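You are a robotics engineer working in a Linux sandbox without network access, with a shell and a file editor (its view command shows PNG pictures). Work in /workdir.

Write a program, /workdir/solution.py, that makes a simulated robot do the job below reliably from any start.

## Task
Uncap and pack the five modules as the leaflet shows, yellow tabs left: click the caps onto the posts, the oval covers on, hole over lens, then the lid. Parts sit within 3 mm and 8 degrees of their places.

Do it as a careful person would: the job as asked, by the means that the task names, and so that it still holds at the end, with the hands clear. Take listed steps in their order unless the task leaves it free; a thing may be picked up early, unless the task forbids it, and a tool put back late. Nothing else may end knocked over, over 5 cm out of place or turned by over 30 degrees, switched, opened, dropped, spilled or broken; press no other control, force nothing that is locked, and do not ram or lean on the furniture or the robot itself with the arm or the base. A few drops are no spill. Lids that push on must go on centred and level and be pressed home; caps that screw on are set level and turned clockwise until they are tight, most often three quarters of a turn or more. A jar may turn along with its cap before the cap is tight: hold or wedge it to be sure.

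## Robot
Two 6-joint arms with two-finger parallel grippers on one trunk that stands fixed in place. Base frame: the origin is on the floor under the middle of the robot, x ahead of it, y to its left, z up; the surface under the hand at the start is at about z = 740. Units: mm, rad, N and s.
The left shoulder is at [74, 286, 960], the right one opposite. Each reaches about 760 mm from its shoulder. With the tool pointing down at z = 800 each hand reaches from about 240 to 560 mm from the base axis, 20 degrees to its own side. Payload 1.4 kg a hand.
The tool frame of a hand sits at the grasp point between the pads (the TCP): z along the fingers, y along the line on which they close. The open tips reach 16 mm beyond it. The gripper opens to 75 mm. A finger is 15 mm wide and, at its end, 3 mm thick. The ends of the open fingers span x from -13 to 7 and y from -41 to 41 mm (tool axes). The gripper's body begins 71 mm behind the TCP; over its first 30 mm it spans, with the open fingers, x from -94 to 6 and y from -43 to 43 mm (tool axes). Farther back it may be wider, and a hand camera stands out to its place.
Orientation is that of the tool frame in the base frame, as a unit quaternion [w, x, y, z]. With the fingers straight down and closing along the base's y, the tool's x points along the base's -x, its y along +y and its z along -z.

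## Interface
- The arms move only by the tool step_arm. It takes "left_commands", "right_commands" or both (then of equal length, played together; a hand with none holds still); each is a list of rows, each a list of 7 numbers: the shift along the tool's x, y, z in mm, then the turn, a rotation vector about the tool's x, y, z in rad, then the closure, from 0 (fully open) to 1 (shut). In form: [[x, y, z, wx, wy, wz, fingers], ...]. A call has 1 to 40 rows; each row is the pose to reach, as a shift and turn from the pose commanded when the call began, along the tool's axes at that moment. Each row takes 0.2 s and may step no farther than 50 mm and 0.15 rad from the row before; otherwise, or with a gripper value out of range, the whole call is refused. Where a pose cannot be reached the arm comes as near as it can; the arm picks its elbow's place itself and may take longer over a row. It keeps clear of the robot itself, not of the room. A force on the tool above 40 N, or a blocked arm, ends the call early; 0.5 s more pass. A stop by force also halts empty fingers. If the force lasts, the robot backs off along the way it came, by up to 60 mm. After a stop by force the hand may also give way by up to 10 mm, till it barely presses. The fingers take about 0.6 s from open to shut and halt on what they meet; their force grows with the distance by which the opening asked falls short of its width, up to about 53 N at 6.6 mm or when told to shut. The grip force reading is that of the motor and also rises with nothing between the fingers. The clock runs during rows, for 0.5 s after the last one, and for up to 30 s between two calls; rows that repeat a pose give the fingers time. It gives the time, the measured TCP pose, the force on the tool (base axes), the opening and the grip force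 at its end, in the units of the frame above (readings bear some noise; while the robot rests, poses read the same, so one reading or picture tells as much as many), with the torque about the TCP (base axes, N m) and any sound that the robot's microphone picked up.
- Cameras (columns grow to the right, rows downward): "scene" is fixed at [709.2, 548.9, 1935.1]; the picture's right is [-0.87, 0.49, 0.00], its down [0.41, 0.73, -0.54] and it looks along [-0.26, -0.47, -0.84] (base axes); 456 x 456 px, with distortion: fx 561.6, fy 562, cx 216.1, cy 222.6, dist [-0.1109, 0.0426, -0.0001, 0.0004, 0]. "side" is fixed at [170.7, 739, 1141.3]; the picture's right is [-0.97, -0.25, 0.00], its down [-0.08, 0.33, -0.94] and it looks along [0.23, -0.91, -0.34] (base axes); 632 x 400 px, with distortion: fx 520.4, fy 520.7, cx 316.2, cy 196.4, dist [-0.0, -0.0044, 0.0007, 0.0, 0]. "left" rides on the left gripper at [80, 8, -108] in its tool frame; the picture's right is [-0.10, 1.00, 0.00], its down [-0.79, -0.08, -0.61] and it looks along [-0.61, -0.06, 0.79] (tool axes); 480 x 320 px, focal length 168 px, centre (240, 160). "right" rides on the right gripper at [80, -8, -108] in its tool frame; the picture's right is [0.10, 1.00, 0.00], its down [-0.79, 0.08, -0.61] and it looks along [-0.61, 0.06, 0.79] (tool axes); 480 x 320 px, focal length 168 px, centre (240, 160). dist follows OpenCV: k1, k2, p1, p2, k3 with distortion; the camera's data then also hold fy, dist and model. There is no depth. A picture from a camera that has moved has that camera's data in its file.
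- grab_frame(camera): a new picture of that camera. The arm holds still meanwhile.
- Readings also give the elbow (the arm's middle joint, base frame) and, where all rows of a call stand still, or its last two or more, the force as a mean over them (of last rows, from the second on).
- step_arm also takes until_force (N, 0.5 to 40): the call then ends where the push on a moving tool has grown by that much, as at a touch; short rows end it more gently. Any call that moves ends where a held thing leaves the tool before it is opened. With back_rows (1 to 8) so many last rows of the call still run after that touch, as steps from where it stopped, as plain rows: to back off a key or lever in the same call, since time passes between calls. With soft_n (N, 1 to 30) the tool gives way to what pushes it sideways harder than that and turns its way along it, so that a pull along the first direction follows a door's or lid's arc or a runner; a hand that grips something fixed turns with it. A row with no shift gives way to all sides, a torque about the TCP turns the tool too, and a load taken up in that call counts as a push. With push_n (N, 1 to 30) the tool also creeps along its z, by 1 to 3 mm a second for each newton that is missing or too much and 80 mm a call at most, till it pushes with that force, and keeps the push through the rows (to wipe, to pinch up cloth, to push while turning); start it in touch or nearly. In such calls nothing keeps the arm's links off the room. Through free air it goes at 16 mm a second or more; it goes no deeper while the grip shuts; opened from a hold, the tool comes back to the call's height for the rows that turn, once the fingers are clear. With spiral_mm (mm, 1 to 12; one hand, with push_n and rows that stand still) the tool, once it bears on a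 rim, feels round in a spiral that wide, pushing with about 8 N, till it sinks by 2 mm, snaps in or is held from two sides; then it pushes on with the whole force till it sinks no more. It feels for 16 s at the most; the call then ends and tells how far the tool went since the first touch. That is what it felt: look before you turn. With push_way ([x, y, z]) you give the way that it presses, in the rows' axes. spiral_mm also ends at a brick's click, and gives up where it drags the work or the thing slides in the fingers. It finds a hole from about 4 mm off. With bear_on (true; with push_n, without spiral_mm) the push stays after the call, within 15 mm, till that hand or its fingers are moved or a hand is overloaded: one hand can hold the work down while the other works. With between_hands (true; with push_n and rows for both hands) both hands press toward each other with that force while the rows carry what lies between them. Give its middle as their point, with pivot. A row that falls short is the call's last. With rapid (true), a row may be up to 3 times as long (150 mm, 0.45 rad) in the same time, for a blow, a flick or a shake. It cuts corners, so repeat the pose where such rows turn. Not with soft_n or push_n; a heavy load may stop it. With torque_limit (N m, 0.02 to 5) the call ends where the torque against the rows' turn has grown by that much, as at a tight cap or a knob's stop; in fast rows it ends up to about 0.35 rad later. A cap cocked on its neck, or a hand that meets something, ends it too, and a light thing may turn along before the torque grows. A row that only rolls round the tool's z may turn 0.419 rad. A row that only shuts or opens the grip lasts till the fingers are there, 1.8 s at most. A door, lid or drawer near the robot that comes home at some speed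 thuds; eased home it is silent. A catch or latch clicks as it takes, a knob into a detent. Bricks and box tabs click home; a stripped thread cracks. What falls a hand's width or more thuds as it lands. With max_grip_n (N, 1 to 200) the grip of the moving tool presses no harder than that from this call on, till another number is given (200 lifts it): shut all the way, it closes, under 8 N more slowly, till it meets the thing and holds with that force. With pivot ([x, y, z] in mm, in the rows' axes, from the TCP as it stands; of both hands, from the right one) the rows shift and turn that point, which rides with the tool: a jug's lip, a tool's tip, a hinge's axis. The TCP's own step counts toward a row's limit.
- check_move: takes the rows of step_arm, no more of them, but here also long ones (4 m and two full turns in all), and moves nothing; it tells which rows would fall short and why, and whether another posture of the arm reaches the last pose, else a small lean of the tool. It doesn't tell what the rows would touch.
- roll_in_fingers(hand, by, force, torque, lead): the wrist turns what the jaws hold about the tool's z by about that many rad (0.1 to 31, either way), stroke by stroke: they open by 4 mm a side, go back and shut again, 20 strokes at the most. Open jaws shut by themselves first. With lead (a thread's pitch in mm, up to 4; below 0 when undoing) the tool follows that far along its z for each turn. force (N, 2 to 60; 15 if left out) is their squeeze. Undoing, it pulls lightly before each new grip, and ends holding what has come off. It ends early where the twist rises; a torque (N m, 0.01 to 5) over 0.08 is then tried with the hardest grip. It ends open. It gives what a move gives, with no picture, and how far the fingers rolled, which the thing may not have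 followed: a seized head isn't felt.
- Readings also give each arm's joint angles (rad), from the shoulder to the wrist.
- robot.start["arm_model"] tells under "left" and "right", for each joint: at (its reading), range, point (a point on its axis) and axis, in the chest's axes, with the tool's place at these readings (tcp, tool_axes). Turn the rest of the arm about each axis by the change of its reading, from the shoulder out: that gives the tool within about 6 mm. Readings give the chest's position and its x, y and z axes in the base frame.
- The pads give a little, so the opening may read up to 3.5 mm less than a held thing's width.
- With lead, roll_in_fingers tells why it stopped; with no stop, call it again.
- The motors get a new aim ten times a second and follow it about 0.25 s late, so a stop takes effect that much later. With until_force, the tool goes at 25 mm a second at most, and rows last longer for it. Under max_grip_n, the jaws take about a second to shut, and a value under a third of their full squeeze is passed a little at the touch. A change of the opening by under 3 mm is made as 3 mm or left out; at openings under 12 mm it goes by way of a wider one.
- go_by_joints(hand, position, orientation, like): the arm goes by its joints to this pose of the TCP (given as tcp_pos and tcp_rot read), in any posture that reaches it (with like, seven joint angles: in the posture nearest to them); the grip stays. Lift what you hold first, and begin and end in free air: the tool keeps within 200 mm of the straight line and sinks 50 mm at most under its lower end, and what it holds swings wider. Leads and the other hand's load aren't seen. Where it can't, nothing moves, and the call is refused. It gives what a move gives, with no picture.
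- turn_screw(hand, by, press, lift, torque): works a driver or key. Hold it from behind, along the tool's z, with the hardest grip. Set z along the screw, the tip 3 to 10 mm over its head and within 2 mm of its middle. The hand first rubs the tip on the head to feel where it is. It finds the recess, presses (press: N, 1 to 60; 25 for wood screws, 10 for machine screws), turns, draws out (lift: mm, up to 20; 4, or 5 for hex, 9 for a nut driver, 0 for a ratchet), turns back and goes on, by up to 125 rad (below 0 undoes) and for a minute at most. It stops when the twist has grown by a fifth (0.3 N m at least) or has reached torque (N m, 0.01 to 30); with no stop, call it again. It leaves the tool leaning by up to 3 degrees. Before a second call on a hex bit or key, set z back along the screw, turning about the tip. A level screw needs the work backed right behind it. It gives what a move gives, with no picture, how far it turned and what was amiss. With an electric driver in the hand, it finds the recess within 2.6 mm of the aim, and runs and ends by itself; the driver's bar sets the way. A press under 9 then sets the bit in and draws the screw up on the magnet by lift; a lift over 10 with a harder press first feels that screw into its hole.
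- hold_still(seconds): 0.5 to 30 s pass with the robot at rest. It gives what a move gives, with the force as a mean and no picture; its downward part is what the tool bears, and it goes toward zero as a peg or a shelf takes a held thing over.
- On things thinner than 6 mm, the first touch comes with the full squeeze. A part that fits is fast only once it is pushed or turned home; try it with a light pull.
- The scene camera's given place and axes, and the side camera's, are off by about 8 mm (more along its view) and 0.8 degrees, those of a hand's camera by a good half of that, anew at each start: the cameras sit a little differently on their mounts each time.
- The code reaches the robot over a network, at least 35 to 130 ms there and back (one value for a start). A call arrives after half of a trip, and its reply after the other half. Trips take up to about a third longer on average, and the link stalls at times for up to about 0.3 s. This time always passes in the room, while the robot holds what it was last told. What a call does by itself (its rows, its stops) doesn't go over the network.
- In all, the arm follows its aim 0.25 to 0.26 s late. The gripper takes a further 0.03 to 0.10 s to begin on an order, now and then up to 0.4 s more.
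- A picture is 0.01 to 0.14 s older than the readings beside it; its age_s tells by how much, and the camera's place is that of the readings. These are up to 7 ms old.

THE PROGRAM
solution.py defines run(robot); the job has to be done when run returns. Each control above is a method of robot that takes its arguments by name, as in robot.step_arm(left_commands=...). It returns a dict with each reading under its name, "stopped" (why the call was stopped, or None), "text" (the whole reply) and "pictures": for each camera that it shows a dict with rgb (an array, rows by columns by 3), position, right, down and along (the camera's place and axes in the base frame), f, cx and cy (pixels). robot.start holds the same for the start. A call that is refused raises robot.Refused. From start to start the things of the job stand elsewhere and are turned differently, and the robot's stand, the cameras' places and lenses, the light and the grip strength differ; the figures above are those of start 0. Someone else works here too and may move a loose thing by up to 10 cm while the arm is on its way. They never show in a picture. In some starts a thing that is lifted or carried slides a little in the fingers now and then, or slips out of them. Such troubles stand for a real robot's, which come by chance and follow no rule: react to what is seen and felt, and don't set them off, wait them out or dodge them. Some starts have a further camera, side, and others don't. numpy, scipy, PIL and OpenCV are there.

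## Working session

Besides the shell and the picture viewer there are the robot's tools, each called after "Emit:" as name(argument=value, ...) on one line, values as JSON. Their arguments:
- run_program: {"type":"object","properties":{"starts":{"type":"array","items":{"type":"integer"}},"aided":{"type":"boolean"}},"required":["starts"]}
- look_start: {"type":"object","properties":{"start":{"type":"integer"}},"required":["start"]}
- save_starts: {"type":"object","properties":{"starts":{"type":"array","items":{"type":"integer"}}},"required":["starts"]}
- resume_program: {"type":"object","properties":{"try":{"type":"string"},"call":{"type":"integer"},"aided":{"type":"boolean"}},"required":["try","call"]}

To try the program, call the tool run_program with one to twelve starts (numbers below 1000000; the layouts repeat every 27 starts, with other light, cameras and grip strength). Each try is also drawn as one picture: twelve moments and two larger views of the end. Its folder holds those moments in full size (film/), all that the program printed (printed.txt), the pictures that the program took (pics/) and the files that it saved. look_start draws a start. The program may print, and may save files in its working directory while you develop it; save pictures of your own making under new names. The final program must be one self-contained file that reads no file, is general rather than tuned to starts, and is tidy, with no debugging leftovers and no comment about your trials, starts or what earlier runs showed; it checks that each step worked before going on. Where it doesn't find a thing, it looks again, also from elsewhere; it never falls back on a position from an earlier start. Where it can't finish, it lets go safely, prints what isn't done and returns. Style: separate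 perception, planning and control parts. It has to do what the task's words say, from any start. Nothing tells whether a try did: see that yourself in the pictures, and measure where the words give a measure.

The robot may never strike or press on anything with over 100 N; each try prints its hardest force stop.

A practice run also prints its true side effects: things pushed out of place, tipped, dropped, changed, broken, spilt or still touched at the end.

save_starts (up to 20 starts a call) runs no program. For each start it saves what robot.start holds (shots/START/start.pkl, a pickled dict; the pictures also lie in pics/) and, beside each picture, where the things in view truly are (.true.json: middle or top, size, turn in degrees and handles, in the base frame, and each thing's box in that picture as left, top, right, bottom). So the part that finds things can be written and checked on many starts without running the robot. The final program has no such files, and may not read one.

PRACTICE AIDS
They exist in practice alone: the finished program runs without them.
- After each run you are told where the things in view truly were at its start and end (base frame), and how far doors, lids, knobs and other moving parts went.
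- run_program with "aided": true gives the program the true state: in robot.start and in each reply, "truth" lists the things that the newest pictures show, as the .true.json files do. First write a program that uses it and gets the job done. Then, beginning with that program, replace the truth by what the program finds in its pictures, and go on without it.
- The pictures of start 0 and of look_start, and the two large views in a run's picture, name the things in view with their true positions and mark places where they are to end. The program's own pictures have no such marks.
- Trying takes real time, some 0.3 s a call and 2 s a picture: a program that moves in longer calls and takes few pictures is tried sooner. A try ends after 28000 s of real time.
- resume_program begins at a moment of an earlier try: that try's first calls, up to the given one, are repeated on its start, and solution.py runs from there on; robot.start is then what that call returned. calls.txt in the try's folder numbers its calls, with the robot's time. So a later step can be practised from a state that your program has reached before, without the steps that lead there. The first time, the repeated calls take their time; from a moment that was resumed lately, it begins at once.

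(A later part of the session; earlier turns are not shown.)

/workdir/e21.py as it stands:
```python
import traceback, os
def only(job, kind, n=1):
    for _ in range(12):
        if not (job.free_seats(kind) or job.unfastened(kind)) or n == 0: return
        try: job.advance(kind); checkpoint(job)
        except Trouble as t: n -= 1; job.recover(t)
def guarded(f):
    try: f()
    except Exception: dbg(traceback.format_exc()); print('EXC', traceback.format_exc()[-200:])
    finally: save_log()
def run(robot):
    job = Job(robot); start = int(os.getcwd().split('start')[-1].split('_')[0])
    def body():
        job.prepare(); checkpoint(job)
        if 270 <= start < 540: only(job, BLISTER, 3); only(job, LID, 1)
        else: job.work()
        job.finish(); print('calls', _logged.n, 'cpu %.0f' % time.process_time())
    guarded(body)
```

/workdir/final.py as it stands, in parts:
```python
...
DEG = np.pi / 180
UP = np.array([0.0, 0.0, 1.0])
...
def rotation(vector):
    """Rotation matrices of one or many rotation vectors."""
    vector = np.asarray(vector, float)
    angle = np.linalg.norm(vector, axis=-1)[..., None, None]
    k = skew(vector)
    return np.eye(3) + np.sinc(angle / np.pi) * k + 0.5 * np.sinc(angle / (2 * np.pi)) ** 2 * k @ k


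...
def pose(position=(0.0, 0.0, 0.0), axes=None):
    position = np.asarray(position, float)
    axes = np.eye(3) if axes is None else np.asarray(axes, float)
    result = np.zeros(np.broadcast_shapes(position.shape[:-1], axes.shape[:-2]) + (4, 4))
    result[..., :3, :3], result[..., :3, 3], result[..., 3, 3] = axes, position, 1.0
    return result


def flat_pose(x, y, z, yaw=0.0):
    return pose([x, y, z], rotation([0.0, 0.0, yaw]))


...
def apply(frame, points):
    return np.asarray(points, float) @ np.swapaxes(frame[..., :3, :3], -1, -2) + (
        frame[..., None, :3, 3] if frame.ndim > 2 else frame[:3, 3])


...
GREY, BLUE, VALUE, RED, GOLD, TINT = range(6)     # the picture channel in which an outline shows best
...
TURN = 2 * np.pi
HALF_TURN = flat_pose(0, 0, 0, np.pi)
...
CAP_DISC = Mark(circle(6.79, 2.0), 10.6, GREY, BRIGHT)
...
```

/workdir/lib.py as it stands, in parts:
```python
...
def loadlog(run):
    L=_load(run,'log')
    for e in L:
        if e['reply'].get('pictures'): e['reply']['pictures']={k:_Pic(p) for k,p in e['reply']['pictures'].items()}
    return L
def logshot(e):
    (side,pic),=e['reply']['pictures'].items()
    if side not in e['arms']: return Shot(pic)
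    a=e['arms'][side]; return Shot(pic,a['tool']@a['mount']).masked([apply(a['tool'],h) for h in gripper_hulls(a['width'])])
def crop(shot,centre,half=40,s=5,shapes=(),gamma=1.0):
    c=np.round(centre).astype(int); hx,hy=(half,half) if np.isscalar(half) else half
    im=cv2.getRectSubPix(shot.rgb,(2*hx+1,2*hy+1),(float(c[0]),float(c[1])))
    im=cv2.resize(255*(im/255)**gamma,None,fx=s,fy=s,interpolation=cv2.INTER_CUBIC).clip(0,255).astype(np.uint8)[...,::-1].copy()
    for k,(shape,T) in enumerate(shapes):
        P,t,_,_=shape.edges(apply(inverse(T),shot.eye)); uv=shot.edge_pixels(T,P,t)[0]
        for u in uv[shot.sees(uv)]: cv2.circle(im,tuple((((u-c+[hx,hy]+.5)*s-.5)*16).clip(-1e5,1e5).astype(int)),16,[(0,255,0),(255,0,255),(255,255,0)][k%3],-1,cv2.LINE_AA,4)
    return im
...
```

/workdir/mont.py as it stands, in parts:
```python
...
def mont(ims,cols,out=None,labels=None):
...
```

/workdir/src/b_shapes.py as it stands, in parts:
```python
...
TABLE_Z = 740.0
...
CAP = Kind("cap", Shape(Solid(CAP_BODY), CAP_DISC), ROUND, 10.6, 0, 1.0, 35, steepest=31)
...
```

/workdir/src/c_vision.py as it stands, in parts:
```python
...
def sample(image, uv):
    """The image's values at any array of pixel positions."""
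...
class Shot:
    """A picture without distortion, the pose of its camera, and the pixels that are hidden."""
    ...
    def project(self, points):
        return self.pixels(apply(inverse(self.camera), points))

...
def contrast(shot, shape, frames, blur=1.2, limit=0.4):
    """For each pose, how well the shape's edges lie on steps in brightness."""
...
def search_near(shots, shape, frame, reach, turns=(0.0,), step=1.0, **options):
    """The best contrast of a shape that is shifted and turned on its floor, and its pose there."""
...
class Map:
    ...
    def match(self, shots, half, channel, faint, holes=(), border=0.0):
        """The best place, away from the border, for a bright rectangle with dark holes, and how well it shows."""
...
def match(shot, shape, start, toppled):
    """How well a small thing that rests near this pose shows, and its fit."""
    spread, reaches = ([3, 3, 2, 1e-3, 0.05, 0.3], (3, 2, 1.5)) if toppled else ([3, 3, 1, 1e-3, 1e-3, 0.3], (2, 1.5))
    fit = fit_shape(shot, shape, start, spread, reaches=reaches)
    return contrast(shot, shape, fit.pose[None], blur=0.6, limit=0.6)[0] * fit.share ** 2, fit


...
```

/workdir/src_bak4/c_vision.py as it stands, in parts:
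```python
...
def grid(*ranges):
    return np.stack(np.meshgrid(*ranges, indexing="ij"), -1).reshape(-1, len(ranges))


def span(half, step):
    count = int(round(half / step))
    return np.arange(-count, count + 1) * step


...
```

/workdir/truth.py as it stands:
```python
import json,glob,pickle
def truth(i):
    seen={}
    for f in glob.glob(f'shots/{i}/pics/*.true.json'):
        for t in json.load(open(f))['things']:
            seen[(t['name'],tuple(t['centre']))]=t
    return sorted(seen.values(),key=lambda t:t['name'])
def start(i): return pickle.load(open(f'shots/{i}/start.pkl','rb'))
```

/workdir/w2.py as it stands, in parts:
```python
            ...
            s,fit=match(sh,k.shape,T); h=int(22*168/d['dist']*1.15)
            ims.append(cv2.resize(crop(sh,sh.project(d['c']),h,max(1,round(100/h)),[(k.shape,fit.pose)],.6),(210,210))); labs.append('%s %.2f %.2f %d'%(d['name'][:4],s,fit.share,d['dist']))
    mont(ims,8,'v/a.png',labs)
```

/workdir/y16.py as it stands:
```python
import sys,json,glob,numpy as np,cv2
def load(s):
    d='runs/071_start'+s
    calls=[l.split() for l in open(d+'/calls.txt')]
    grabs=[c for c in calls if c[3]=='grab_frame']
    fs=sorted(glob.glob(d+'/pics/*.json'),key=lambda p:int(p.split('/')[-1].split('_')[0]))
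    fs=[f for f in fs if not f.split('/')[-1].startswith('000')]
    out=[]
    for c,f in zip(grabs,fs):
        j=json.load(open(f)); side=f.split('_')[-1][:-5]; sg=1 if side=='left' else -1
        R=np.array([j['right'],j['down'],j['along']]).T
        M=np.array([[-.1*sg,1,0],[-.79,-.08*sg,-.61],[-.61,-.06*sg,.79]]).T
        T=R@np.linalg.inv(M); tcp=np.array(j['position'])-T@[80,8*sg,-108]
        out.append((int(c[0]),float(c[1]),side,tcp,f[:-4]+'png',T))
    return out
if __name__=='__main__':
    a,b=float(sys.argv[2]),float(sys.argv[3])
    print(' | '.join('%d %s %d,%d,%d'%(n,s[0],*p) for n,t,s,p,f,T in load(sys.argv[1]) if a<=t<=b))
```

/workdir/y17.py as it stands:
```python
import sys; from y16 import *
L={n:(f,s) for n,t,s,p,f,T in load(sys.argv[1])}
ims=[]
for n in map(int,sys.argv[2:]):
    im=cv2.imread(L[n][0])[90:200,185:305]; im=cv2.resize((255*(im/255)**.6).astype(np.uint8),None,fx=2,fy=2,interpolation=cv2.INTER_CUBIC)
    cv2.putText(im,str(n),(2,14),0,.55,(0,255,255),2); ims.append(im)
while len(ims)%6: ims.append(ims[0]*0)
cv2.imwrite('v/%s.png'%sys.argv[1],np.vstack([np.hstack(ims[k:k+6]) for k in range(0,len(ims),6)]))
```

View /workdir/v/2125.png

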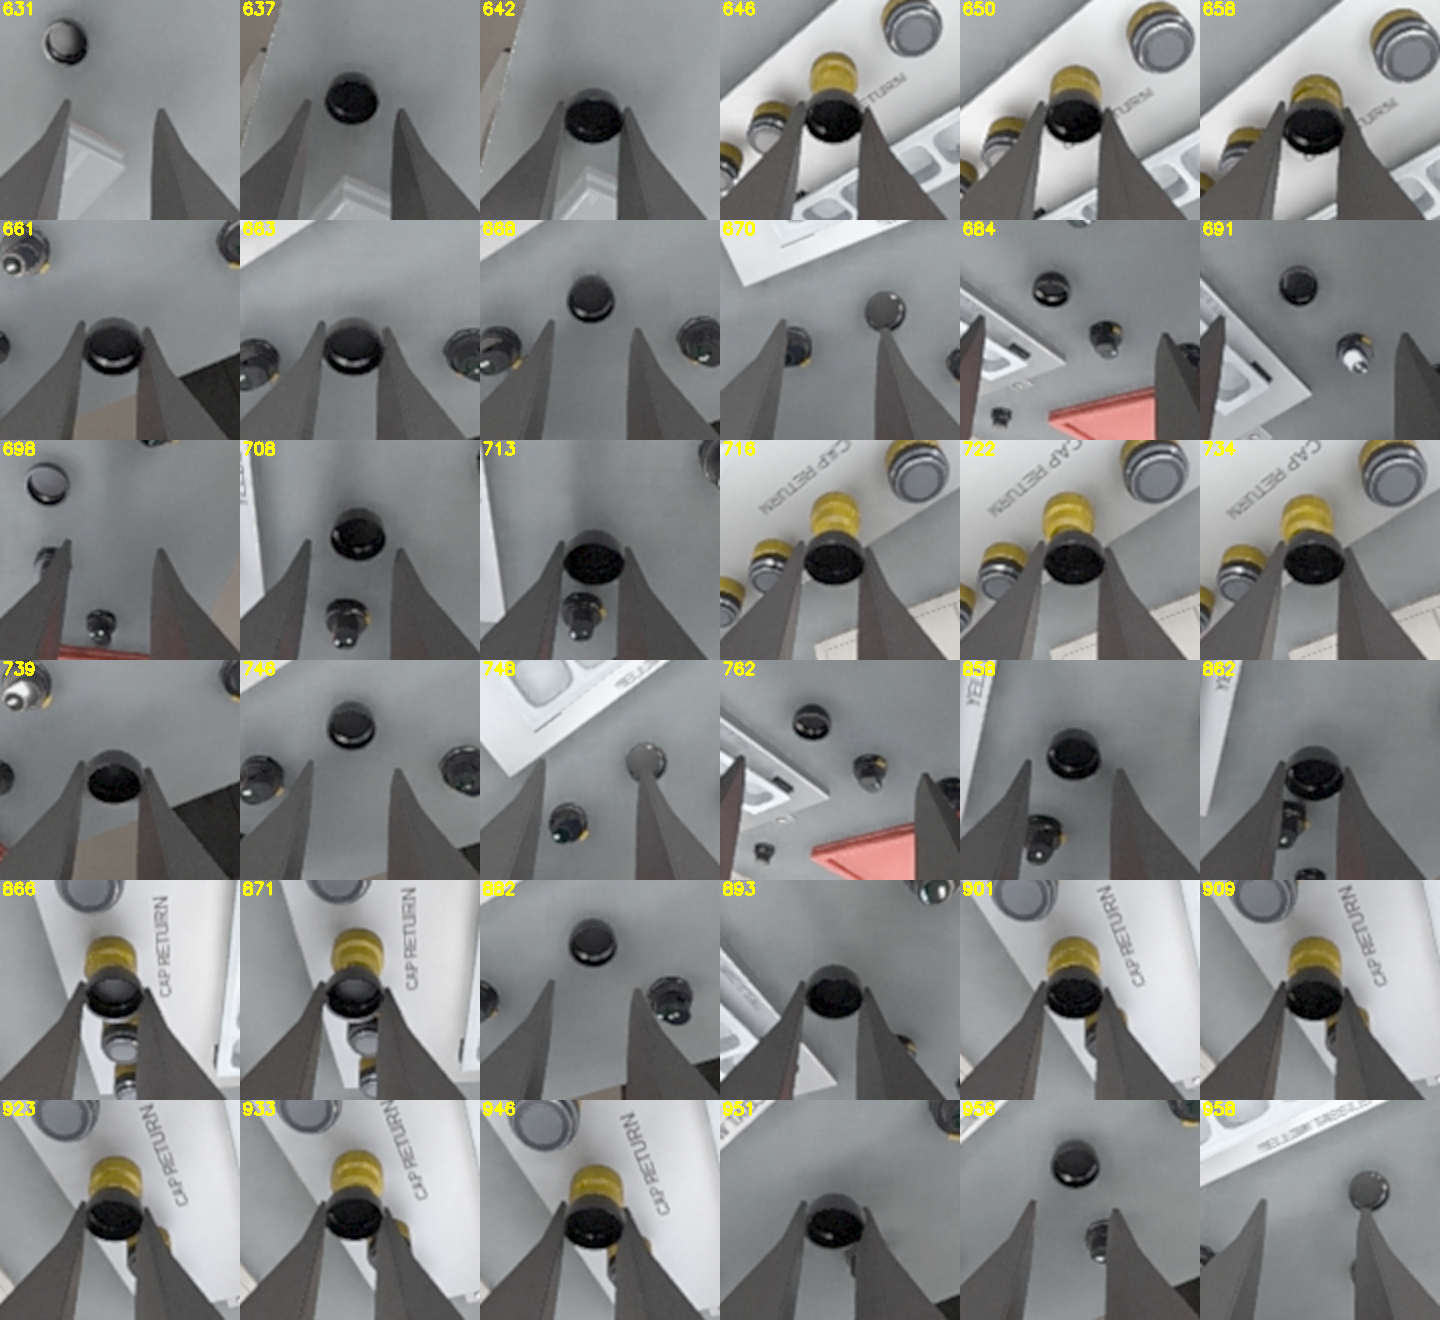

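View /workdir/v/2127.png

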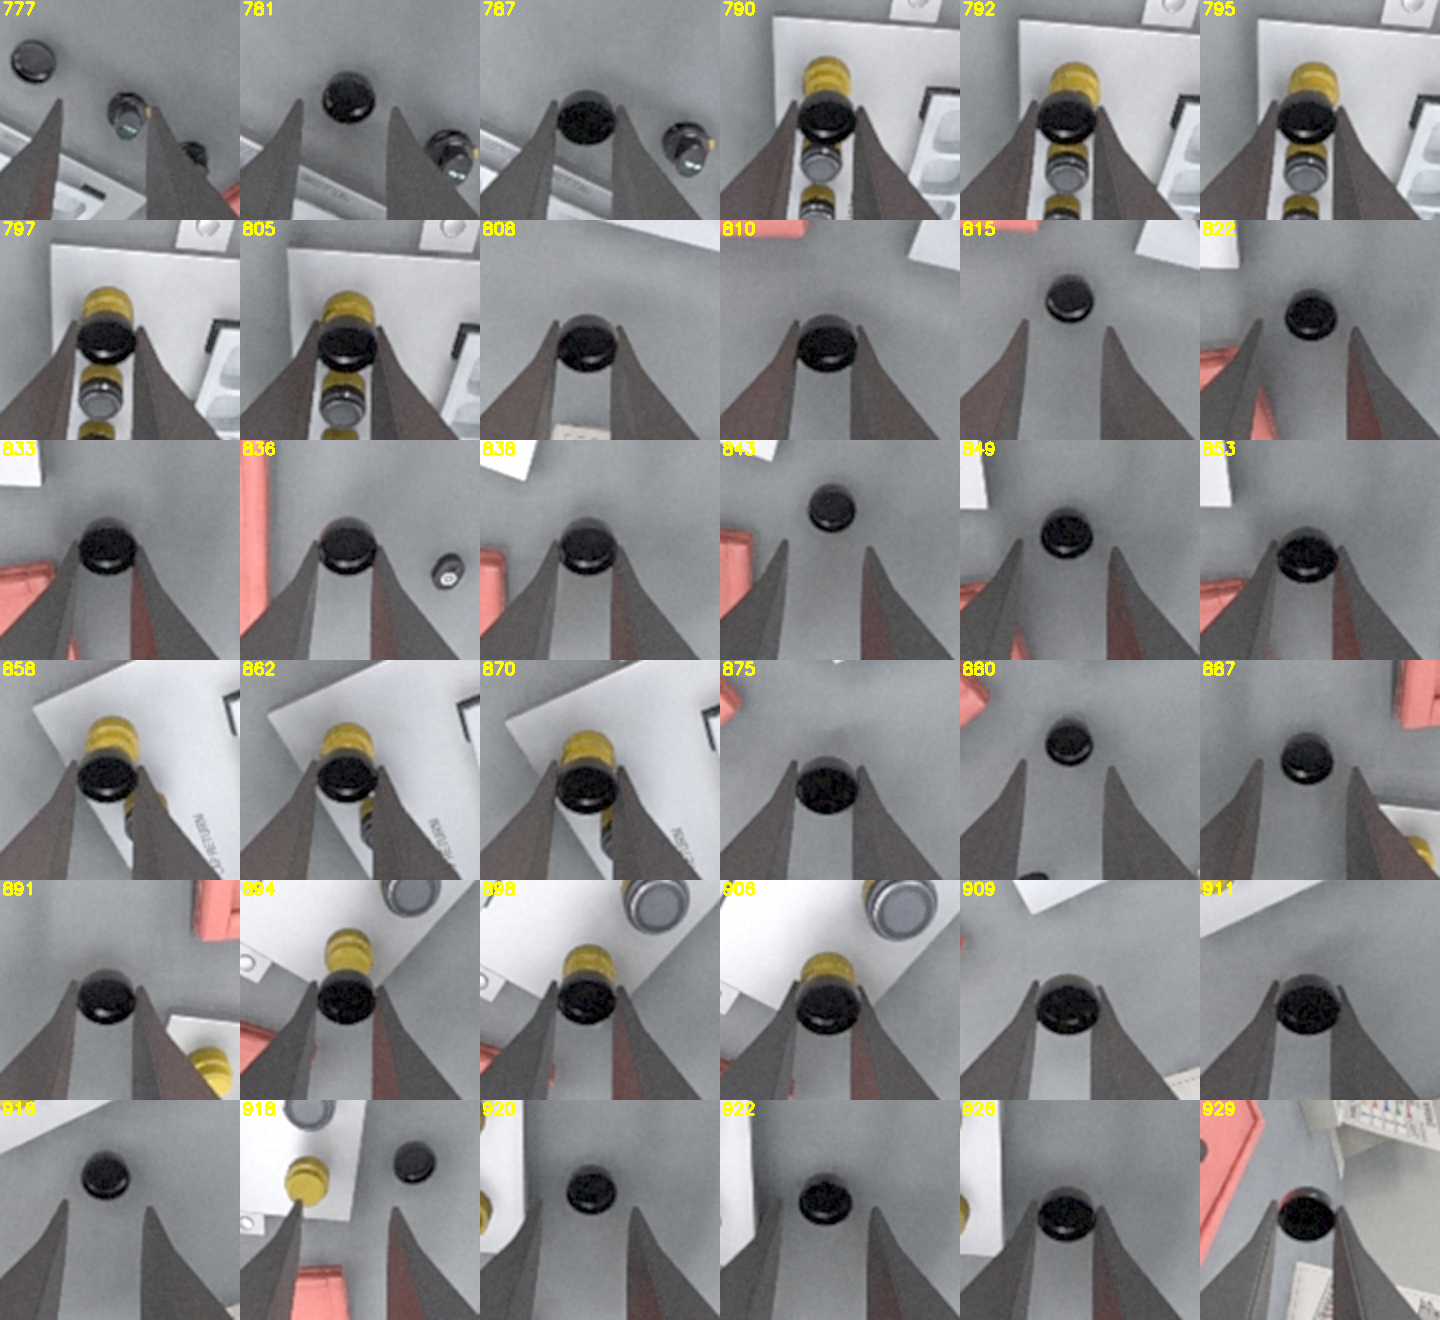

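```bash
cd /workdir; python y16.py 2127 280 1150; echo; python y16.py 2125 800 950; python y17.py 2127 627 631 635 639 656 660 743 747 751 754 758 766; sed -n '/^def face_up/,/^def ring_ev/p' src/c_vision.py | head -6; grep -n "TWO_FACED" src/*
```

```text
131 r 360,-138,869 | 134 l 274,143,837 | 136 l 275,110,804 | 138 l 276,113,790 | 147 l 274,113,802 | 150 l 347,27,868 | 153 r 351,-40,861 | 155 r 347,-14,865 | 160 r 350,-11,864 | 169 l 340,79,879 | 172 l 354,-84,820 | 174 l 315,-110,782 | 179 l 321,-110,799 | 191 l 342,48,870 | 200 l 282,-71,830 | 202 l 325,-45,795 | 207 l 320,-45,810 | 213 r 344,-96,818 | 215 r 310,-113,782 | 217 r 313,-112,771 | 221 r 308,-112,776 | 224 r 473,-113,805 | 226 r 473,-109,797 | 231 r 474,-110,798 | 233 r 471,-111,789 | 241 r 472,-111,781 | 245 r 472,-114,803 | 254 r 471,-114,801 | 263 r 470,-115,801 | 272 r 468,-154,836 | 274 r 466,-79,839 | 276 r 471,-120,839 | 278 r 428,-125,824 | 280 r 446,-129,833 | 283 r 442,-112,830 | 285 r 454,-113,835 | 287 r 469,-117,829 | 289 r 465,-118,832 | 291 r 463,-119,827 | 293 r 443,-145,794 | 295 r 442,-142,784 | 299 r 439,-142,790 | 302 r 283,-72,817 | 304 r 318,-108,785 | 309 r 316,-112,802 | 314 l 335,197,834 | 316 l 341,162,803 | 318 l 341,161,791 | 327 l 339,162,801 | 330 l 384,27,869 | 334 r 387,-39,865 | 336 r 385,-11,867 | 341 r 388,-11,863 | 351 l 375,75,878 | 354 l 284,-17,818 | 356 l 321,14,783 | 361 l 318,12,800 | 377 l 377,50,869 | 386 l 378,102,838 | 388 l 337,125,804 | 393 l 335,128,819 | 398 r 279,3,820 | 400 r 316,15,788 | 402 r 316,16,777 | 411 r 319,15,787 | 413 r 475,-116,807 | 415 r 472,-107,795 | 420 r 473,-108,794 | 422 r 470,-109,789 | 426 r 473,-109,780 | 433 l 279,249,834 | 435 l 283,215,802 | 437 l 281,216,791 | 446 l 280,216,801 | 449 l 379,28,868 | 452 r 386,-37,865 | 454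 r 383,-11,866 | 459 r 383,-13,866 | 468 l 369,78,878 | 474 l 467,102,815 | 476 l 495,82,783 | 481 l 495,83,799 | 492 l 373,48,870 | 501 l 346,-26,834 | 503 l 318,10,798 | 508 l 318,10,813 | 510 l 464,87,819 | 512 l 494,89,784 | 514 l 495,88,772 | 520 l 496,89,782 | 522 l 473,-28,802 | 524 l 476,-29,795 | 528 l 476,-29,792 | 530 l 474,-27,786 | 535 l 478,-28,778 | 540 l 402,251,834 | 542 l 395,243,835 | 544 l 404,209,802 | 546 l 403,209,790 | 555 l 405,210,802 | 558 l 382,28,869 | 561 r 388,-37,865 | 563 r 383,-12,867 | 568 r 385,-14,868 | 580 l 371,92,882 | 583 l 313,-123,819 | 585 l 277,-150,784 | 590 l 278,-146,802

407 l 358,-24,814 | 409 l 313,-22,778 | 414 l 310,-19,797 | 421 l 340,44,884 | 448 l 474,53,826 | 450 l 495,99,792 | 455 l 492,100,807 | 460 r 310,16,822 | 462 r 318,-21,786 | 464 r 317,-20,776 | 469 r 315,-23,783 | 471 r 474,-119,801 | 473 r 474,-115,788 | 479 r 475,-116,791 | 481 r 472,-117,778
def face_up(shot, kind, frame):
    """Whether a cap shows its top, or a cover its white ring, rather than its hollow side."""
    frames = np.array([frame, frame @ HALF_TURN])
    if kind is CAP:
        return contrast(shot, kind.shape.parts[1], frames, 0.6, 1.0).max() >= 0.06
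    frames = (frames[:, None] @ pose(grid(span(0.6, 0.6), span(0.6, 0.6), [0]))).reshape(-1, 4, 4)
src/b_shapes.py:337:TWO_FACED = {CAP: OVERTURNED_CAP, COVER: OVERTURNED_COVER}      # these have the same outline either way up
src/d_scene.py:370:        shape, toppled = kind.shape.parts[0] if kind in TWO_FACED else kind.shape, kind in TOPPLED
src/d_scene.py:383:        if kind in TWO_FACED and not any(face_up(shot, kind, fit.pose) for shot, fit in zip(shots, fits)):
src/d_scene.py:384:            kind = TWO_FACED[kind]
```

View /workdir/v/2127.png

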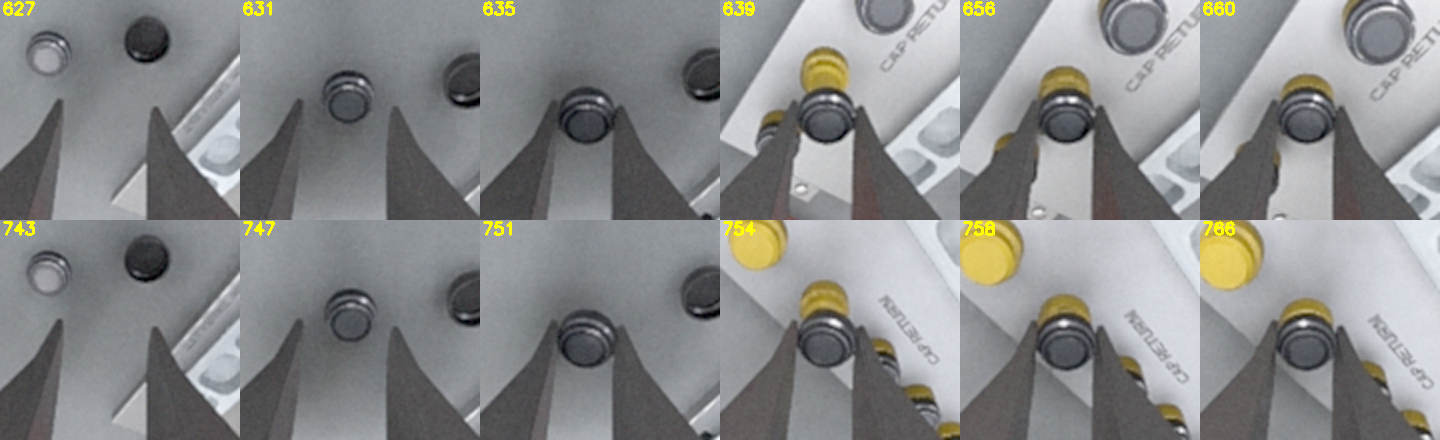

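```bash
cd /workdir; ./mk.sh e21.py; sed -n '/^def contrast/,/^def /p' src/c_vision.py | head -22; sed -n 322,348p src/b_shapes.py; cat > y18.py <<'E'
from lib import *
import y16,re,json
from multiprocessing import Pool
def shot_of(f):
    j=json.load(open(f[:-3]+'json')); j['rgb']=cv2.imread(f)[:,:,::-1].copy(); return Shot(j)
def fit(shot,frame,reach):
    shape=CAP.shape.parts[0]
    start=search_near([shot],shape,frame,reach,[0],1.5,blur=0.8)[1]
    sc,f=match(shot,shape,start,False); return sc,f
def over(a):
    run,n,f,tcp,T,places=a
    shot=shot_of(f)
    for p in places:
        fr=flat_pose(*p,TABLE_Z+1)
        if np.linalg.norm(shot.eye-fr[:3,3])>330: continue
        uv=shot.project(fr[:3,3])
        if not (15<uv[0]<465 and 15<uv[1]<305): continue
        try: sc,ft=fit(shot,fr,12)
        except Exception as e: continue
        if sc>.12 and ft.share>.72: return (0,run,n,f,shot.camera,ft.pose)
def up(d):
    L={e['n']:e for e in loadlog(d[5:])}; out=[]
    for l in open(d+'/dev.txt'):
        m=re.match(r'\s+(\d+) (recognise|sight) cap \[([^\]]*)\]',l)
        if m:
            e=L[int(m[1])]; shot=logshot(e); sc,ft=fit(shot,flat_pose(*map(float,m[3].split())),3)
            out.append((1,d[5:],int(m[1]),list(e['reply']['pictures'].values())[0]['rgb'],shot.camera,ft.pose))
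    return out
if __name__=='__main__':
    jobs=[]
    for run,ranges in (('2125',[(609,637,(232,-251)),(668,708,(319,-31)),(746,858,(319,-32)),(882,889,(318,-50)),(956,991,(315,-87))]),('2127',[(309,781,(316,-113)),(815,822,(526,-257)),(843,849,(528,-250)),(880,887,(532,-256)),(916,922,(528,-193))])):
        for n,t,s,p,f,T in y16.load(run):
            for a,b,pl in ranges:
                if a<=n<=b: jobs.append((run,n,f,p,T,[pl]))
    with Pool(8) as P:
        O=[o for o in P.map(over,jobs) if o]
        U=sum(P.map(up,sorted(glob.glob('runs/0[67][0689]_*'))[-20:]),[])
    O=[(o[0],o[1],o[2],cv2.imread(o[3])[:,:,::-1].copy(),*o[4:]) for o in O]
    pickle.dump(O+U,open('faces.pkl','wb')); print(len(O),len(U))
E
nproc; time python y18.py
```

```text
def contrast(shot, shape, frames, blur=1.2, limit=0.4):
    """For each pose, how well the shape's edges lie on steps in brightness."""
    eye = apply(inverse(frames[len(frames) // 2]), shot.eye)
    (points, tangents, channel, polarity), scores = shape.edges(eye), []
    for first in range(0, len(frames), 1000):
        uv, normals, _ = shot.edge_pixels(frames[first:first + 1000], points, tangents)
        steps = np.zeros(uv.shape[:2], np.float32)
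        for k in np.unique(channel):
            image = shot.smooth(k, blur)
            here, stride = uv[:, channel == k], normals[:, channel == k] * 1.3 * blur
            steps[:, channel == k] = sample(image, here + stride) - sample(image, here - stride)
        steps = np.clip(np.where(polarity == EITHER, np.abs(steps), steps * polarity), -limit, limit)
        seen = shot.sees(uv)
        scores.append((steps * seen).sum(1) / np.maximum(seen.sum(1), 0.5 * len(points) + 1))
    return np.concatenate(scores)


def best_pose(shot, shape, frames, **options):
POCKET_RIMS = [Mark(rounded_box(POCKET_HALF, POCKET_HALF, 8.2, 4.0, frame[:2, 3]), 12, GREY, DARK) for frame in POCKETS]

ROUND = (12.4, 12.4, 12.4)
CAP = Kind("cap", Shape(Solid(CAP_BODY), CAP_DISC), ROUND, 10.6, 0, 1.0, 35, steepest=31)
CAPPED = Kind("capped module", Shape(Solid(CAPPED_BODY), Mark(circle(6.89, 2.0), 21.6, GREY, BRIGHT)), ROUND, 21.6, 0, 12.5, 35,
              steepest=31)
MODULE = Kind("module", Shape(Solid(MODULE_BASE), MODULE_HEAD), ROUND, 19.75, TURN, 12.0, 20, waist=(7.0, 10.6, 7.0),
              seated=Sunk(MODULE_HEAD.corners, 11.0))
COVER = Kind("cover", Shape(COVER_BODY, COVER_RING), (8.55, 12.55, 8.55), 10.3, TURN, 2.5, 45, steepest=53,
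             seated=Shape(Sunk(COVER_BODY.corners, -1.0), COVER_RING))
OVERTURNED_CAP, OVERTURNED_COVER = CAP.fallen(180, 0, 4.0, squeeze=20), COVER.fallen(180, 0, 4.0, squeeze=30)
TOPPLED = (CAP.fallen(90, 4, 5.0), COVER.fallen(90, 5, 2.5),
           CAPPED.fallen(90, 6, 5.0, parts=[Solid(MODULE_BASE), Solid(CAP_BODY + CAP_ON_MODULE * UP), CAPPED.shape.parts[1]]),
           *(MODULE.fallen(angle, 5, 5.0, roll) for angle, roll in ((90, 0), (90, 45), (90, 90), (90, 135), (105, 90), (122, 0))),
           CAPPED.fallen(180, 0, 12.0, marks=[CONTACTS]), MODULE.fallen(180, 0, 11.0, marks=[CONTACTS]))
TWO_FACED = {CAP: OVERTURNED_CAP, COVER: OVERTURNED_COVER}      # these have the same outline either way up
BLISTER = Kind("blister", Shape(FLANGE, *POCKET_RIMS), (89.3, 21.95, 0.0), 12.0, np.pi, 5.5, 15, steepest=36)
LID = Kind("lid", Mark(rounded_box(91.5, 24.0, 0, 4.0), 19.2, GREY, BRIGHT), (92.0, 24.4, 0.0), 19.2, np.pi, 4.0, 20,
           steepest=36, seated=Mark(rounded_box(91.5, 24.0, 0, 4.0), 19.2, GREY, EITHER))
LID_ENDS = Mark(short_sides(91.5, 20), 19.2, GREY, BRIGHT)
LID_LEDGE = Shape(Mark(short_sides(85.7, 16), 5.5, TINT, BRIGHT), Mark(short_sides(90.15, 16), 5.5, TINT, DARK))
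LID_BODY = stack(rounded_box(92.0, 24.4, 2.0, 1.5), [(1.75, 19.2), (0.45, 18.6), (0, 10), (0, -0.5)])
LID_OVER_TRAY = Shape(Solid(LID_BODY, 160, TINT), LID_LEDGE,
                      Mark((grid(span(80, 8), [-18.5, 18.5]), grid(np.zeros(21), [-1, 1])), 5.5, TINT, BRIGHT))

TRAY_SIZES, TRAY_RIM, TRAY_FLOOR, TRAY_HEIGHT = [(119.5, 109.5), (119.5, 69.5)], 10.5, 8.0, 13.0
LEAFLET_HALF, LEAFLET_SLANT = 211.5, 303.0
2
66 205
real	0m14.218s
user	0m20.846s
sys	0m4.659s
```

```bash
cd /workdir; cat > y19.py <<'E'
from lib import *
D=pickle.load(open('faces.pkl','rb'))
def mk(d): return Shot(dict(rgb=d[3],f=168.,cx=240.,cy=160.,position=[0,0,0],right=[1,0,0],down=[0,1,0],along=[0,0,1]),d[4])
def feat(shot,frame,rin,rout,q):
    frames=frame@pose(grid(span(1.0,.5),span(1.0,.5),[0]))
    spokes = rotation(np.outer(np.arange(16) * TURN / 16, UP))[:, :, 0]
    a,b=(sample(shot.channels[GREY], shot.project(apply(frames, CAP.height*UP + r*spokes))) for r in (rin,rout))
    return np.percentile(a-b,q,axis=1).max()
R=[];ims=[[],[]]
for d in D:
    shot=mk(d); fr=d[5]; dist=np.linalg.norm(shot.eye-fr[:3,3]); inc=np.arccos((shot.eye-fr[:3,3])[2]/dist)/DEG
    old=contrast(shot,CAP_DISC,np.array([fr,fr@HALF_TURN]),.6,1.).max()
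    R.append((d[0],dist,inc,old,feat(shot,fr,5.2,7.8,50),feat(shot,fr,5.2,7.8,25),feat(shot,fr,5.5,7.5,15),feat(shot,fr,5.,8.3,25)))
    im=crop(shot,shot.project(fr[:3,3]+5*UP),int(18*168/dist)+1,4,gamma=.6); im=cv2.resize(im,(96,96)); cv2.putText(im,'%.2f %.2f'%(old,R[-1][5]),(1,10),0,.36,(0,255,255)); ims[d[0]].append((R[-1][5],im))
R=np.array(R)
for k in range(3,8):
    print(k,'over',np.percentile(R[R[:,0]==0,k],[50,75,90,95,100]).round(3),'up',np.percentile(R[R[:,0]==1,k],[0,2,5,10,50]).round(3))
print(np.percentile(R[R[:,0]==1,1],[0,50,100]),np.percentile(R[R[:,0]==0,1],[0,50,100]))
o=[i for _,i in sorted(ims[0],key=lambda x:-x[0])][:36]; u=[i for _,i in sorted(ims[1],key=lambda x:x[0])][:24]
mont(o+u,12,'v/a.png')
E
python y19.py; grep -n "GREY" src/c_vision.py | head -5; sed -n 30,50p src/c_vision.py
```

```text
3 over [0.02 0.09 0.21 0.27 0.32] up [0.07 0.12 0.13 0.18 0.29]
4 over [0.   0.   0.01 0.01 0.05] up [0.01 0.01 0.01 0.01 0.04]
5 over [-0.    0.    0.    0.    0.01] up [0.01 0.01 0.01 0.01 0.03]
6 over [-0.   -0.    0.    0.    0.01] up [0.01 0.01 0.01 0.01 0.03]
7 over [-0.    0.    0.    0.    0.02] up [0.01 0.01 0.01 0.01 0.03]
[144.75 176.4  216.01] [159.09 220.16 324.28]
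379:    image = cv2.GaussianBlur(shot.channels[GREY], (0, 0), 0.6) ** 0.7
418:            hole, beside = (sample(shot.smooth(GREY, 0.6), shot.project(apply(ring @ turns, points)))
431:    ring, around = (sample(shot.channels[GREY], shot.project(apply(frames, RING + radius * spokes))) for radius in (3.6, 6.0))
class Shot:
    """A picture without distortion, the pose of its camera, and the pixels that are hidden."""

    def __init__(self, picture, camera=None):
        self.camera = picture_pose(picture) if camera is None else camera
        self.focal = np.array([picture["f"], picture.get("fy", picture["f"])])
        self.centre = np.array([picture["cx"], picture["cy"]]) - 0.5
        rgb = np.ascontiguousarray(picture["rgb"], np.uint8)
        if "dist" in picture:
            matrix = np.array([[self.focal[0], 0, self.centre[0]], [0, self.focal[1], self.centre[1]], [0, 0, 1]])
            rgb = cv2.undistort(rgb, matrix, np.array(picture["dist"], float))
        self.rgb = rgb.astype(np.float32)
        light = (self.rgb / 255) ** GAMMA
        red, green, blue = np.moveaxis(light, -1, 0)
        self.channels = [light.mean(2), blue.copy(), light.max(2), red - green, green - blue + 0.005,
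                         (red - green) / (red + green + 0.01)]
        self.hidden = np.zeros(rgb.shape[:2], np.uint8)
        self.blurred = {}

    def smooth(self, channel, blur):
        if (channel, blur) not in self.blurred:
```

View /workdir/v/a.png

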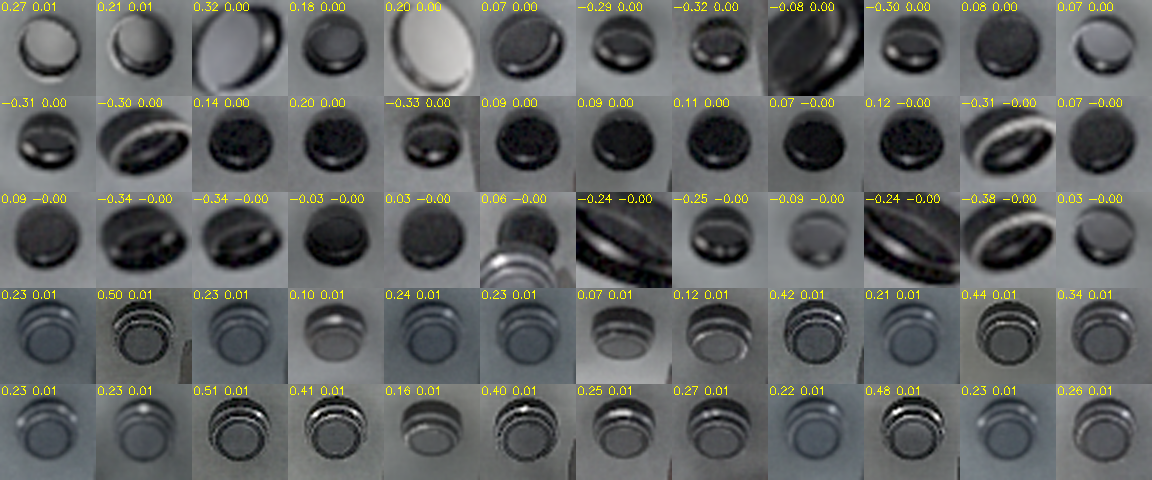

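```bash
cd /workdir; cat > y19.py <<'E'
from lib import *
D=pickle.load(open('faces.pkl','rb'))
def mk(d): return Shot(dict(rgb=d[3],f=168.,cx=240.,cy=160.,position=[0,0,0],right=[1,0,0],down=[0,1,0],along=[0,0,1]),d[4])
spokes = rotation(np.outer(np.arange(16) * TURN / 16, UP))[:, :, 0]
def rings(shot,frame,radii,sp=1.0):
    frames=frame@pose(grid(span(sp,.5),span(sp,.5),[0]))
    return [np.log(sample(shot.channels[GREY], shot.project(apply(frames, CAP.height*UP + r*spokes)))+.003) for r in radii]
S=[(d[0],mk(d),d[5]) for d in D]
y=np.array([s[0] for s in S])
res=[]
for rin,rg,ro in itertools.product((4.5,5.5),(7.0,7.5,8.0),(9.,9.7)):
  for sp in (.5,1.0):
    X=[rings(s,f,(rin,rg,ro),sp) for _,s,f in S]
    for name,fn in dict(inner=lambda a,b,c:a-b,valley=lambda a,b,c:np.minimum(a,c)-b,mean=lambda a,b,c:(a+c)/2-b).items():
        for q in (15,30,50):
            v=np.array([np.percentile(fn(*x),q,axis=1).max() for x in X]); o,u=v[y==0],v[y==1]
            res.append(((np.percentile(u,2)-np.percentile(o,97))/(np.median(u)-np.median(o)),rin,rg,ro,sp,name,q,np.sort(o)[-4:].round(2),np.sort(u)[:5].round(2),np.median(u).round(2)))
for r in sorted(res,key=lambda r:-r[0])[:12]: print(r)
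E
python y19.py
```

```text
(np.float32(nan), 4.5, 7.0, 9.0, 0.5, 'inner', 15, array([nan, nan, nan, nan], dtype=float32), array([-0.07, -0.04, -0.01,  0.04,  0.05], dtype=float32), np.float32(nan))
(np.float32(nan), 4.5, 7.0, 9.0, 0.5, 'inner', 30, array([nan, nan, nan, nan], dtype=float32), array([0.14, 0.16, 0.17, 0.19, 0.2 ], dtype=float32), np.float32(nan))
(np.float32(nan), 4.5, 7.0, 9.0, 0.5, 'inner', 50, array([nan, nan, nan, nan], dtype=float32), array([0.34, 0.37, 0.38, 0.39, 0.42], dtype=float32), np.float32(nan))
(np.float32(nan), 4.5, 7.0, 9.0, 0.5, 'valley', 15, array([nan, nan, nan, nan], dtype=float32), array([-1.21, -0.87, -0.79, -0.63, -0.58], dtype=float32), np.float32(nan))
(np.float32(nan), 4.5, 7.0, 9.0, 0.5, 'valley', 30, array([nan, nan, nan, nan], dtype=float32), array([-1.09, -0.78, -0.71, -0.42, -0.4 ], dtype=float32), np.float32(nan))
(np.float32(nan), 4.5, 7.0, 9.0, 0.5, 'valley', 50, array([nan, nan, nan, nan], dtype=float32), array([-0.23, -0.21, -0.21, -0.12, -0.1 ], dtype=float32), np.float32(nan))
(np.float32(nan), 4.5, 7.0, 9.0, 0.5, 'mean', 15, array([nan, nan, nan, nan], dtype=float32), array([-0.63, -0.4 , -0.37, -0.27, -0.24], dtype=float32), np.float32(nan))
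(np.float32(nan), 4.5, 7.0, 9.0, 0.5, 'mean', 30, array([nan, nan, nan, nan], dtype=float32), array([-0.47, -0.28, -0.19, -0.07, -0.03], dtype=float32), np.float32(nan))
(np.float32(nan), 4.5, 7.0, 9.0, 0.5, 'mean', 50, array([nan, nan, nan, nan], dtype=float32), array([0.1 , 0.18, 0.2 , 0.21, 0.23], dtype=float32), np.float32(nan))
(np.float32(nan), 4.5, 7.0, 9.0, 1.0, 'inner', 15, array([nan, nan, nan, nan], dtype=float32), array([0.06, 0.06, 0.07, 0.08, 0.12], dtype=float32), np.float32(nan))
(np.float32(nan), 4.5, 7.0, 9.0, 1.0, 'inner', 30, array([nan, nan, nan, nan], dtype=float32), array([0.16, 0.2 , 0.21, 0.22, 0.25], dtype=float32), np.float32(nan))
(np.float32(nan), 4.5, 7.0, 9.0, 1.0, 'inner', 50, array([nan, nan, nan, nan], dtype=float32), array([0.4 , 0.42, 0.45, 0.47, 0.48], dtype=float32), np.float32(nan))/workdir/y19.py:7: RuntimeWarning: invalid value encountered in log
  return [np.log(sample(shot.channels[GREY], shot.project(apply(frames, CAP.height*UP + r*spokes)))+.003) for r in radii]
```

```bash
cd /workdir; sed -i 's/np.log(sample(shot.channels\[GREY\], shot.project(apply(frames, CAP.height\*UP + r\*spokes)))+.003)/np.log(np.maximum(sample(shot.channels[GREY], shot.project(apply(frames, CAP.height*UP + r*spokes))),0)+.005)/; s/print(r)$/print(*r)/' y19.py; python y19.py;  sed -n '/^def sample/,/^$/p' src/c_vision.py
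```

```text
12.677634 4.5 7.0 9.0 0.5 valley 15 [-0.03 -0.02 -0.01 -0.  ] [-1.53 -1.11 -1.1  -0.95 -0.92] -0.29
8.657057 5.5 7.0 9.0 0.5 valley 15 [-0.02 -0.02 -0.02 -0.01] [-1.53 -1.11 -1.1  -0.95 -0.92] -0.29
6.9267483 4.5 7.0 9.0 1.0 valley 15 [-0.02 -0.01 -0.   -0.  ] [-1.2  -1.11 -1.1  -0.95 -0.92] -0.29
5.5540404 5.5 7.0 9.0 1.0 valley 15 [-0.02 -0.02 -0.01 -0.01] [-1.2  -1.11 -1.1  -0.95 -0.92] -0.28
0.4254584 5.5 8.0 9.0 0.5 mean 15 [0.01 0.01 0.01 0.04] [0.27 0.27 0.31 0.31 0.33] 0.71
0.4204582 4.5 8.0 9.0 0.5 mean 15 [0.01 0.02 0.06 0.07] [0.26 0.31 0.32 0.33 0.34] 0.69
0.41580674 5.5 7.5 9.0 0.5 inner 30 [0.04 0.09 0.14 0.14] [0.38 0.39 0.4  0.44 0.45] 0.83
0.41580674 5.5 7.5 9.7 0.5 inner 30 [0.04 0.09 0.14 0.14] [0.38 0.39 0.4  0.44 0.45] 0.83
0.4107123 5.5 7.5 9.0 1.0 inner 30 [0.06 0.1  0.22 0.24] [0.38 0.39 0.4  0.44 0.45] 0.83
0.4107123 5.5 7.5 9.7 1.0 inner 30 [0.06 0.1  0.22 0.24] [0.38 0.39 0.4  0.44 0.45] 0.83
0.41003457 5.5 7.5 9.7 0.5 valley 50 [0.07 0.07 0.08 0.1 ] [0.15 0.2  0.32 0.43 0.44] 0.89
0.39700133 5.5 7.5 9.0 0.5 inner 15 [0.01 0.02 0.06 0.11] [0.26 0.3  0.33 0.34 0.34] 0.72
def sample(image, uv):
    """The image's values at any array of pixel positions."""
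    flat = np.asarray(uv, np.float32).reshape(-1, 2)
    padded = np.zeros((-(-len(flat) // 1024) * 1024, 2), np.float32)
    padded[:len(flat)] = flat
    if not len(flat):
        return np.zeros(np.shape(uv)[:-1] + image.shape[2:], image.dtype)
    values = cv2.remap(image, padded.reshape(-1, 1024, 2), None, cv2.INTER_CUBIC, borderMode=cv2.BORDER_REPLICATE)
    return values.reshape((-1,) + image.shape[2:])[:len(flat)].reshape(np.shape(uv)[:-1] + image.shape[2:])
```

```bash
cd /workdir; python y16.py 2127 1740 2000; cat > y20.py <<'E'
import sys; from y16 import *
L={n:(f,s) for n,t,s,p,f,T in load('2127')}
ims=[]
for n in map(int,sys.argv[1:]):
    im=cv2.imread(L[n][0])[40:200,160:320]; im=cv2.resize((255*(im/255)**.6).astype(np.uint8),None,fx=2.5,fy=2.5,interpolation=cv2.INTER_CUBIC)
    cv2.putText(im,str(n),(2,14),0,.55,(0,255,255),2); ims.append(im)
cv2.imwrite('v/a.png',np.hstack(ims))
E
python y20.py 929 932 960; sed -n '/    def refine/,/^$/p' src/d_scene.py; sed -n '/    def facing/,/^$/p' src/e_plan.py; sed -n '/    def fallen/,/^$/p' src/b_shapes.py; grep -l "overturned cap" runs/*/dev.txt
```

```text
929 r 377,4,868 | 932 l 397,60,859 | 937 r 327,-158,815 | 939 r 309,-113,783 | 944 r 310,-116,799 | 946 r 339,-94,820 | 948 r 314,-115,781 | 950 r 313,-116,769 | 954 r 309,-116,777 | 957 r 380,5,869 | 960 l 396,60,861 | 965 r 338,-153,811 | 967 r 311,-113,781 | 972 r 311,-118,795 | 974 r 342,-103,816 | 977 r 281,-117,819 | 979 r 352,-125,818 | 981 r 315,-122,794 | 983 r 313,-121,780 | 994 r 277,-201,826 | 996 r 288,-208,830 | 999 r 286,-192,827 | 1001 r 303,-190,832 | 1003 r 318,-159,817 | 1005 r 323,-165,815 | 1007 r 322,-161,816 | 1009 r 286,-174,817 | 1011 r 317,-190,784 | 1013 r 314,-187,774 | 1021 r 312,-189,781 | 1023 r 470,-210,801 | 1025 r 471,-205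,792 | 1030 r 472,-204,790 | 1032 r 471,-204,787 | 1040 r 472,-206,781 | 1043 r 531,-297,817 | 1045 r 531,-253,780 | 1050 r 529,-258,793 | 1053 r 499,-257,820 | 1055 r 531,-254,787 | 1057 r 534,-256,777
    def refine(self, shot, reach=0.0, turns=(0.0,), shape=None, enough=0.6):
        """Take in one more shot; gives the share of the outline that showed, or 0 if that was not enough."""
        shape = shape or (self.kind.shape if self.seat is None else self.kind.seated)
        start = self.pose
        if reach:
            start = search_near([shot], shape, start, reach, turns, limit=0.1 if self.kind is LID else 0.4)[1]
        if self.kind is LID and reach > 10:
            start = slide_lid(shot, start)
        expected = self.pose @ flat_pose(0, 0, 0, yaw_of(inverse(self.pose) @ start))
        spin = np.kron(np.eye(2), expected[:3, :3].T @ self.pose[:3, :3])
        drift = 0.3 + 0.008 * np.linalg.norm(shot.eye - self.seen_from) if self.seen_from is not None else 0.0
        covariance = spin @ self.covariance @ spin.T + np.diag(np.square([drift, drift, drift, 1e-3, 1e-3, 4e-3]))
        fit = fit_shape(shot, shape, start, covariance, expected, (3, 2, 1.5), 2.5 if self.kind is LID else 5.0)
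        if fit.share < enough - 0.1 * (self.kind in TOPPLED) or fit.matched < 8:
            return 0.0
        if not self.kind.period:
            fit.pose = fit.pose @ flat_pose(0, 0, 0, -yaw_of(inverse(expected) @ fit.pose))
        self.pose, self.seen_from = fit.pose, shot.eye
        self.covariance = np.linalg.inv(np.linalg.inv(covariance) + fit.information)
        return fit.share

    def facing(cls, kind, held):
        """Grasps from the far side of a thing that is held with this grip, the fingers crossed."""
        closing = np.arctan2(held[1, 1], held[0, 1])
        if held[2, 2] < 0:
            grips = [under_grasp(turn - closing, lean, 5.0) for turn, lean in grid([0, np.pi], [-30 * DEG, -20 * DEG])]
        else:
            grips = [top_grasp(turn + closing, lean * DEG, kind.low + 2) for turn, lean in grid([0, np.pi], [0, 15, 28])]
        grips = np.array(grips)
        return cls(kind, grips, np.full(len(grips), 10.0), 3 * (1 - np.abs(grips[:, 2, 2])) * (held[2, 2] > 0))

    def fallen(self, angle, pivot, low, roll=0, squeeze=15, marks=(), parts=None):
        """The same thing, tipped over about the y axis; it is gripped round the point of its own axis at the pivot's height."""
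        rest = pose(axes=rotation([0, angle * DEG, 0])) @ flat_pose(0, 0, -pivot, roll * DEG)
        rest = raised(rest, -apply(rest, self.shape.corners)[:, 2].min())
        shape = Placed(Shape(*(parts or self.shape.parts), *marks), rest)
        *half, height = np.abs(shape.corners).max(0)
        if angle == 180:
            kind = Kind("overturned " + self.name, shape, self.size, height, np.pi * (self.oval or bool(marks)), low, squeeze)
        else:
            kind = Kind("lying " + self.name, shape, (*half, 0.0), height, TURN, low, squeeze)
        kind.upright, kind.rest, kind.tipped, kind.postures = self, rest, angle * DEG, self.postures
        kind.thinnest = min(self.thinnest, self.height)
        self.postures.append(kind)
        return kind
```

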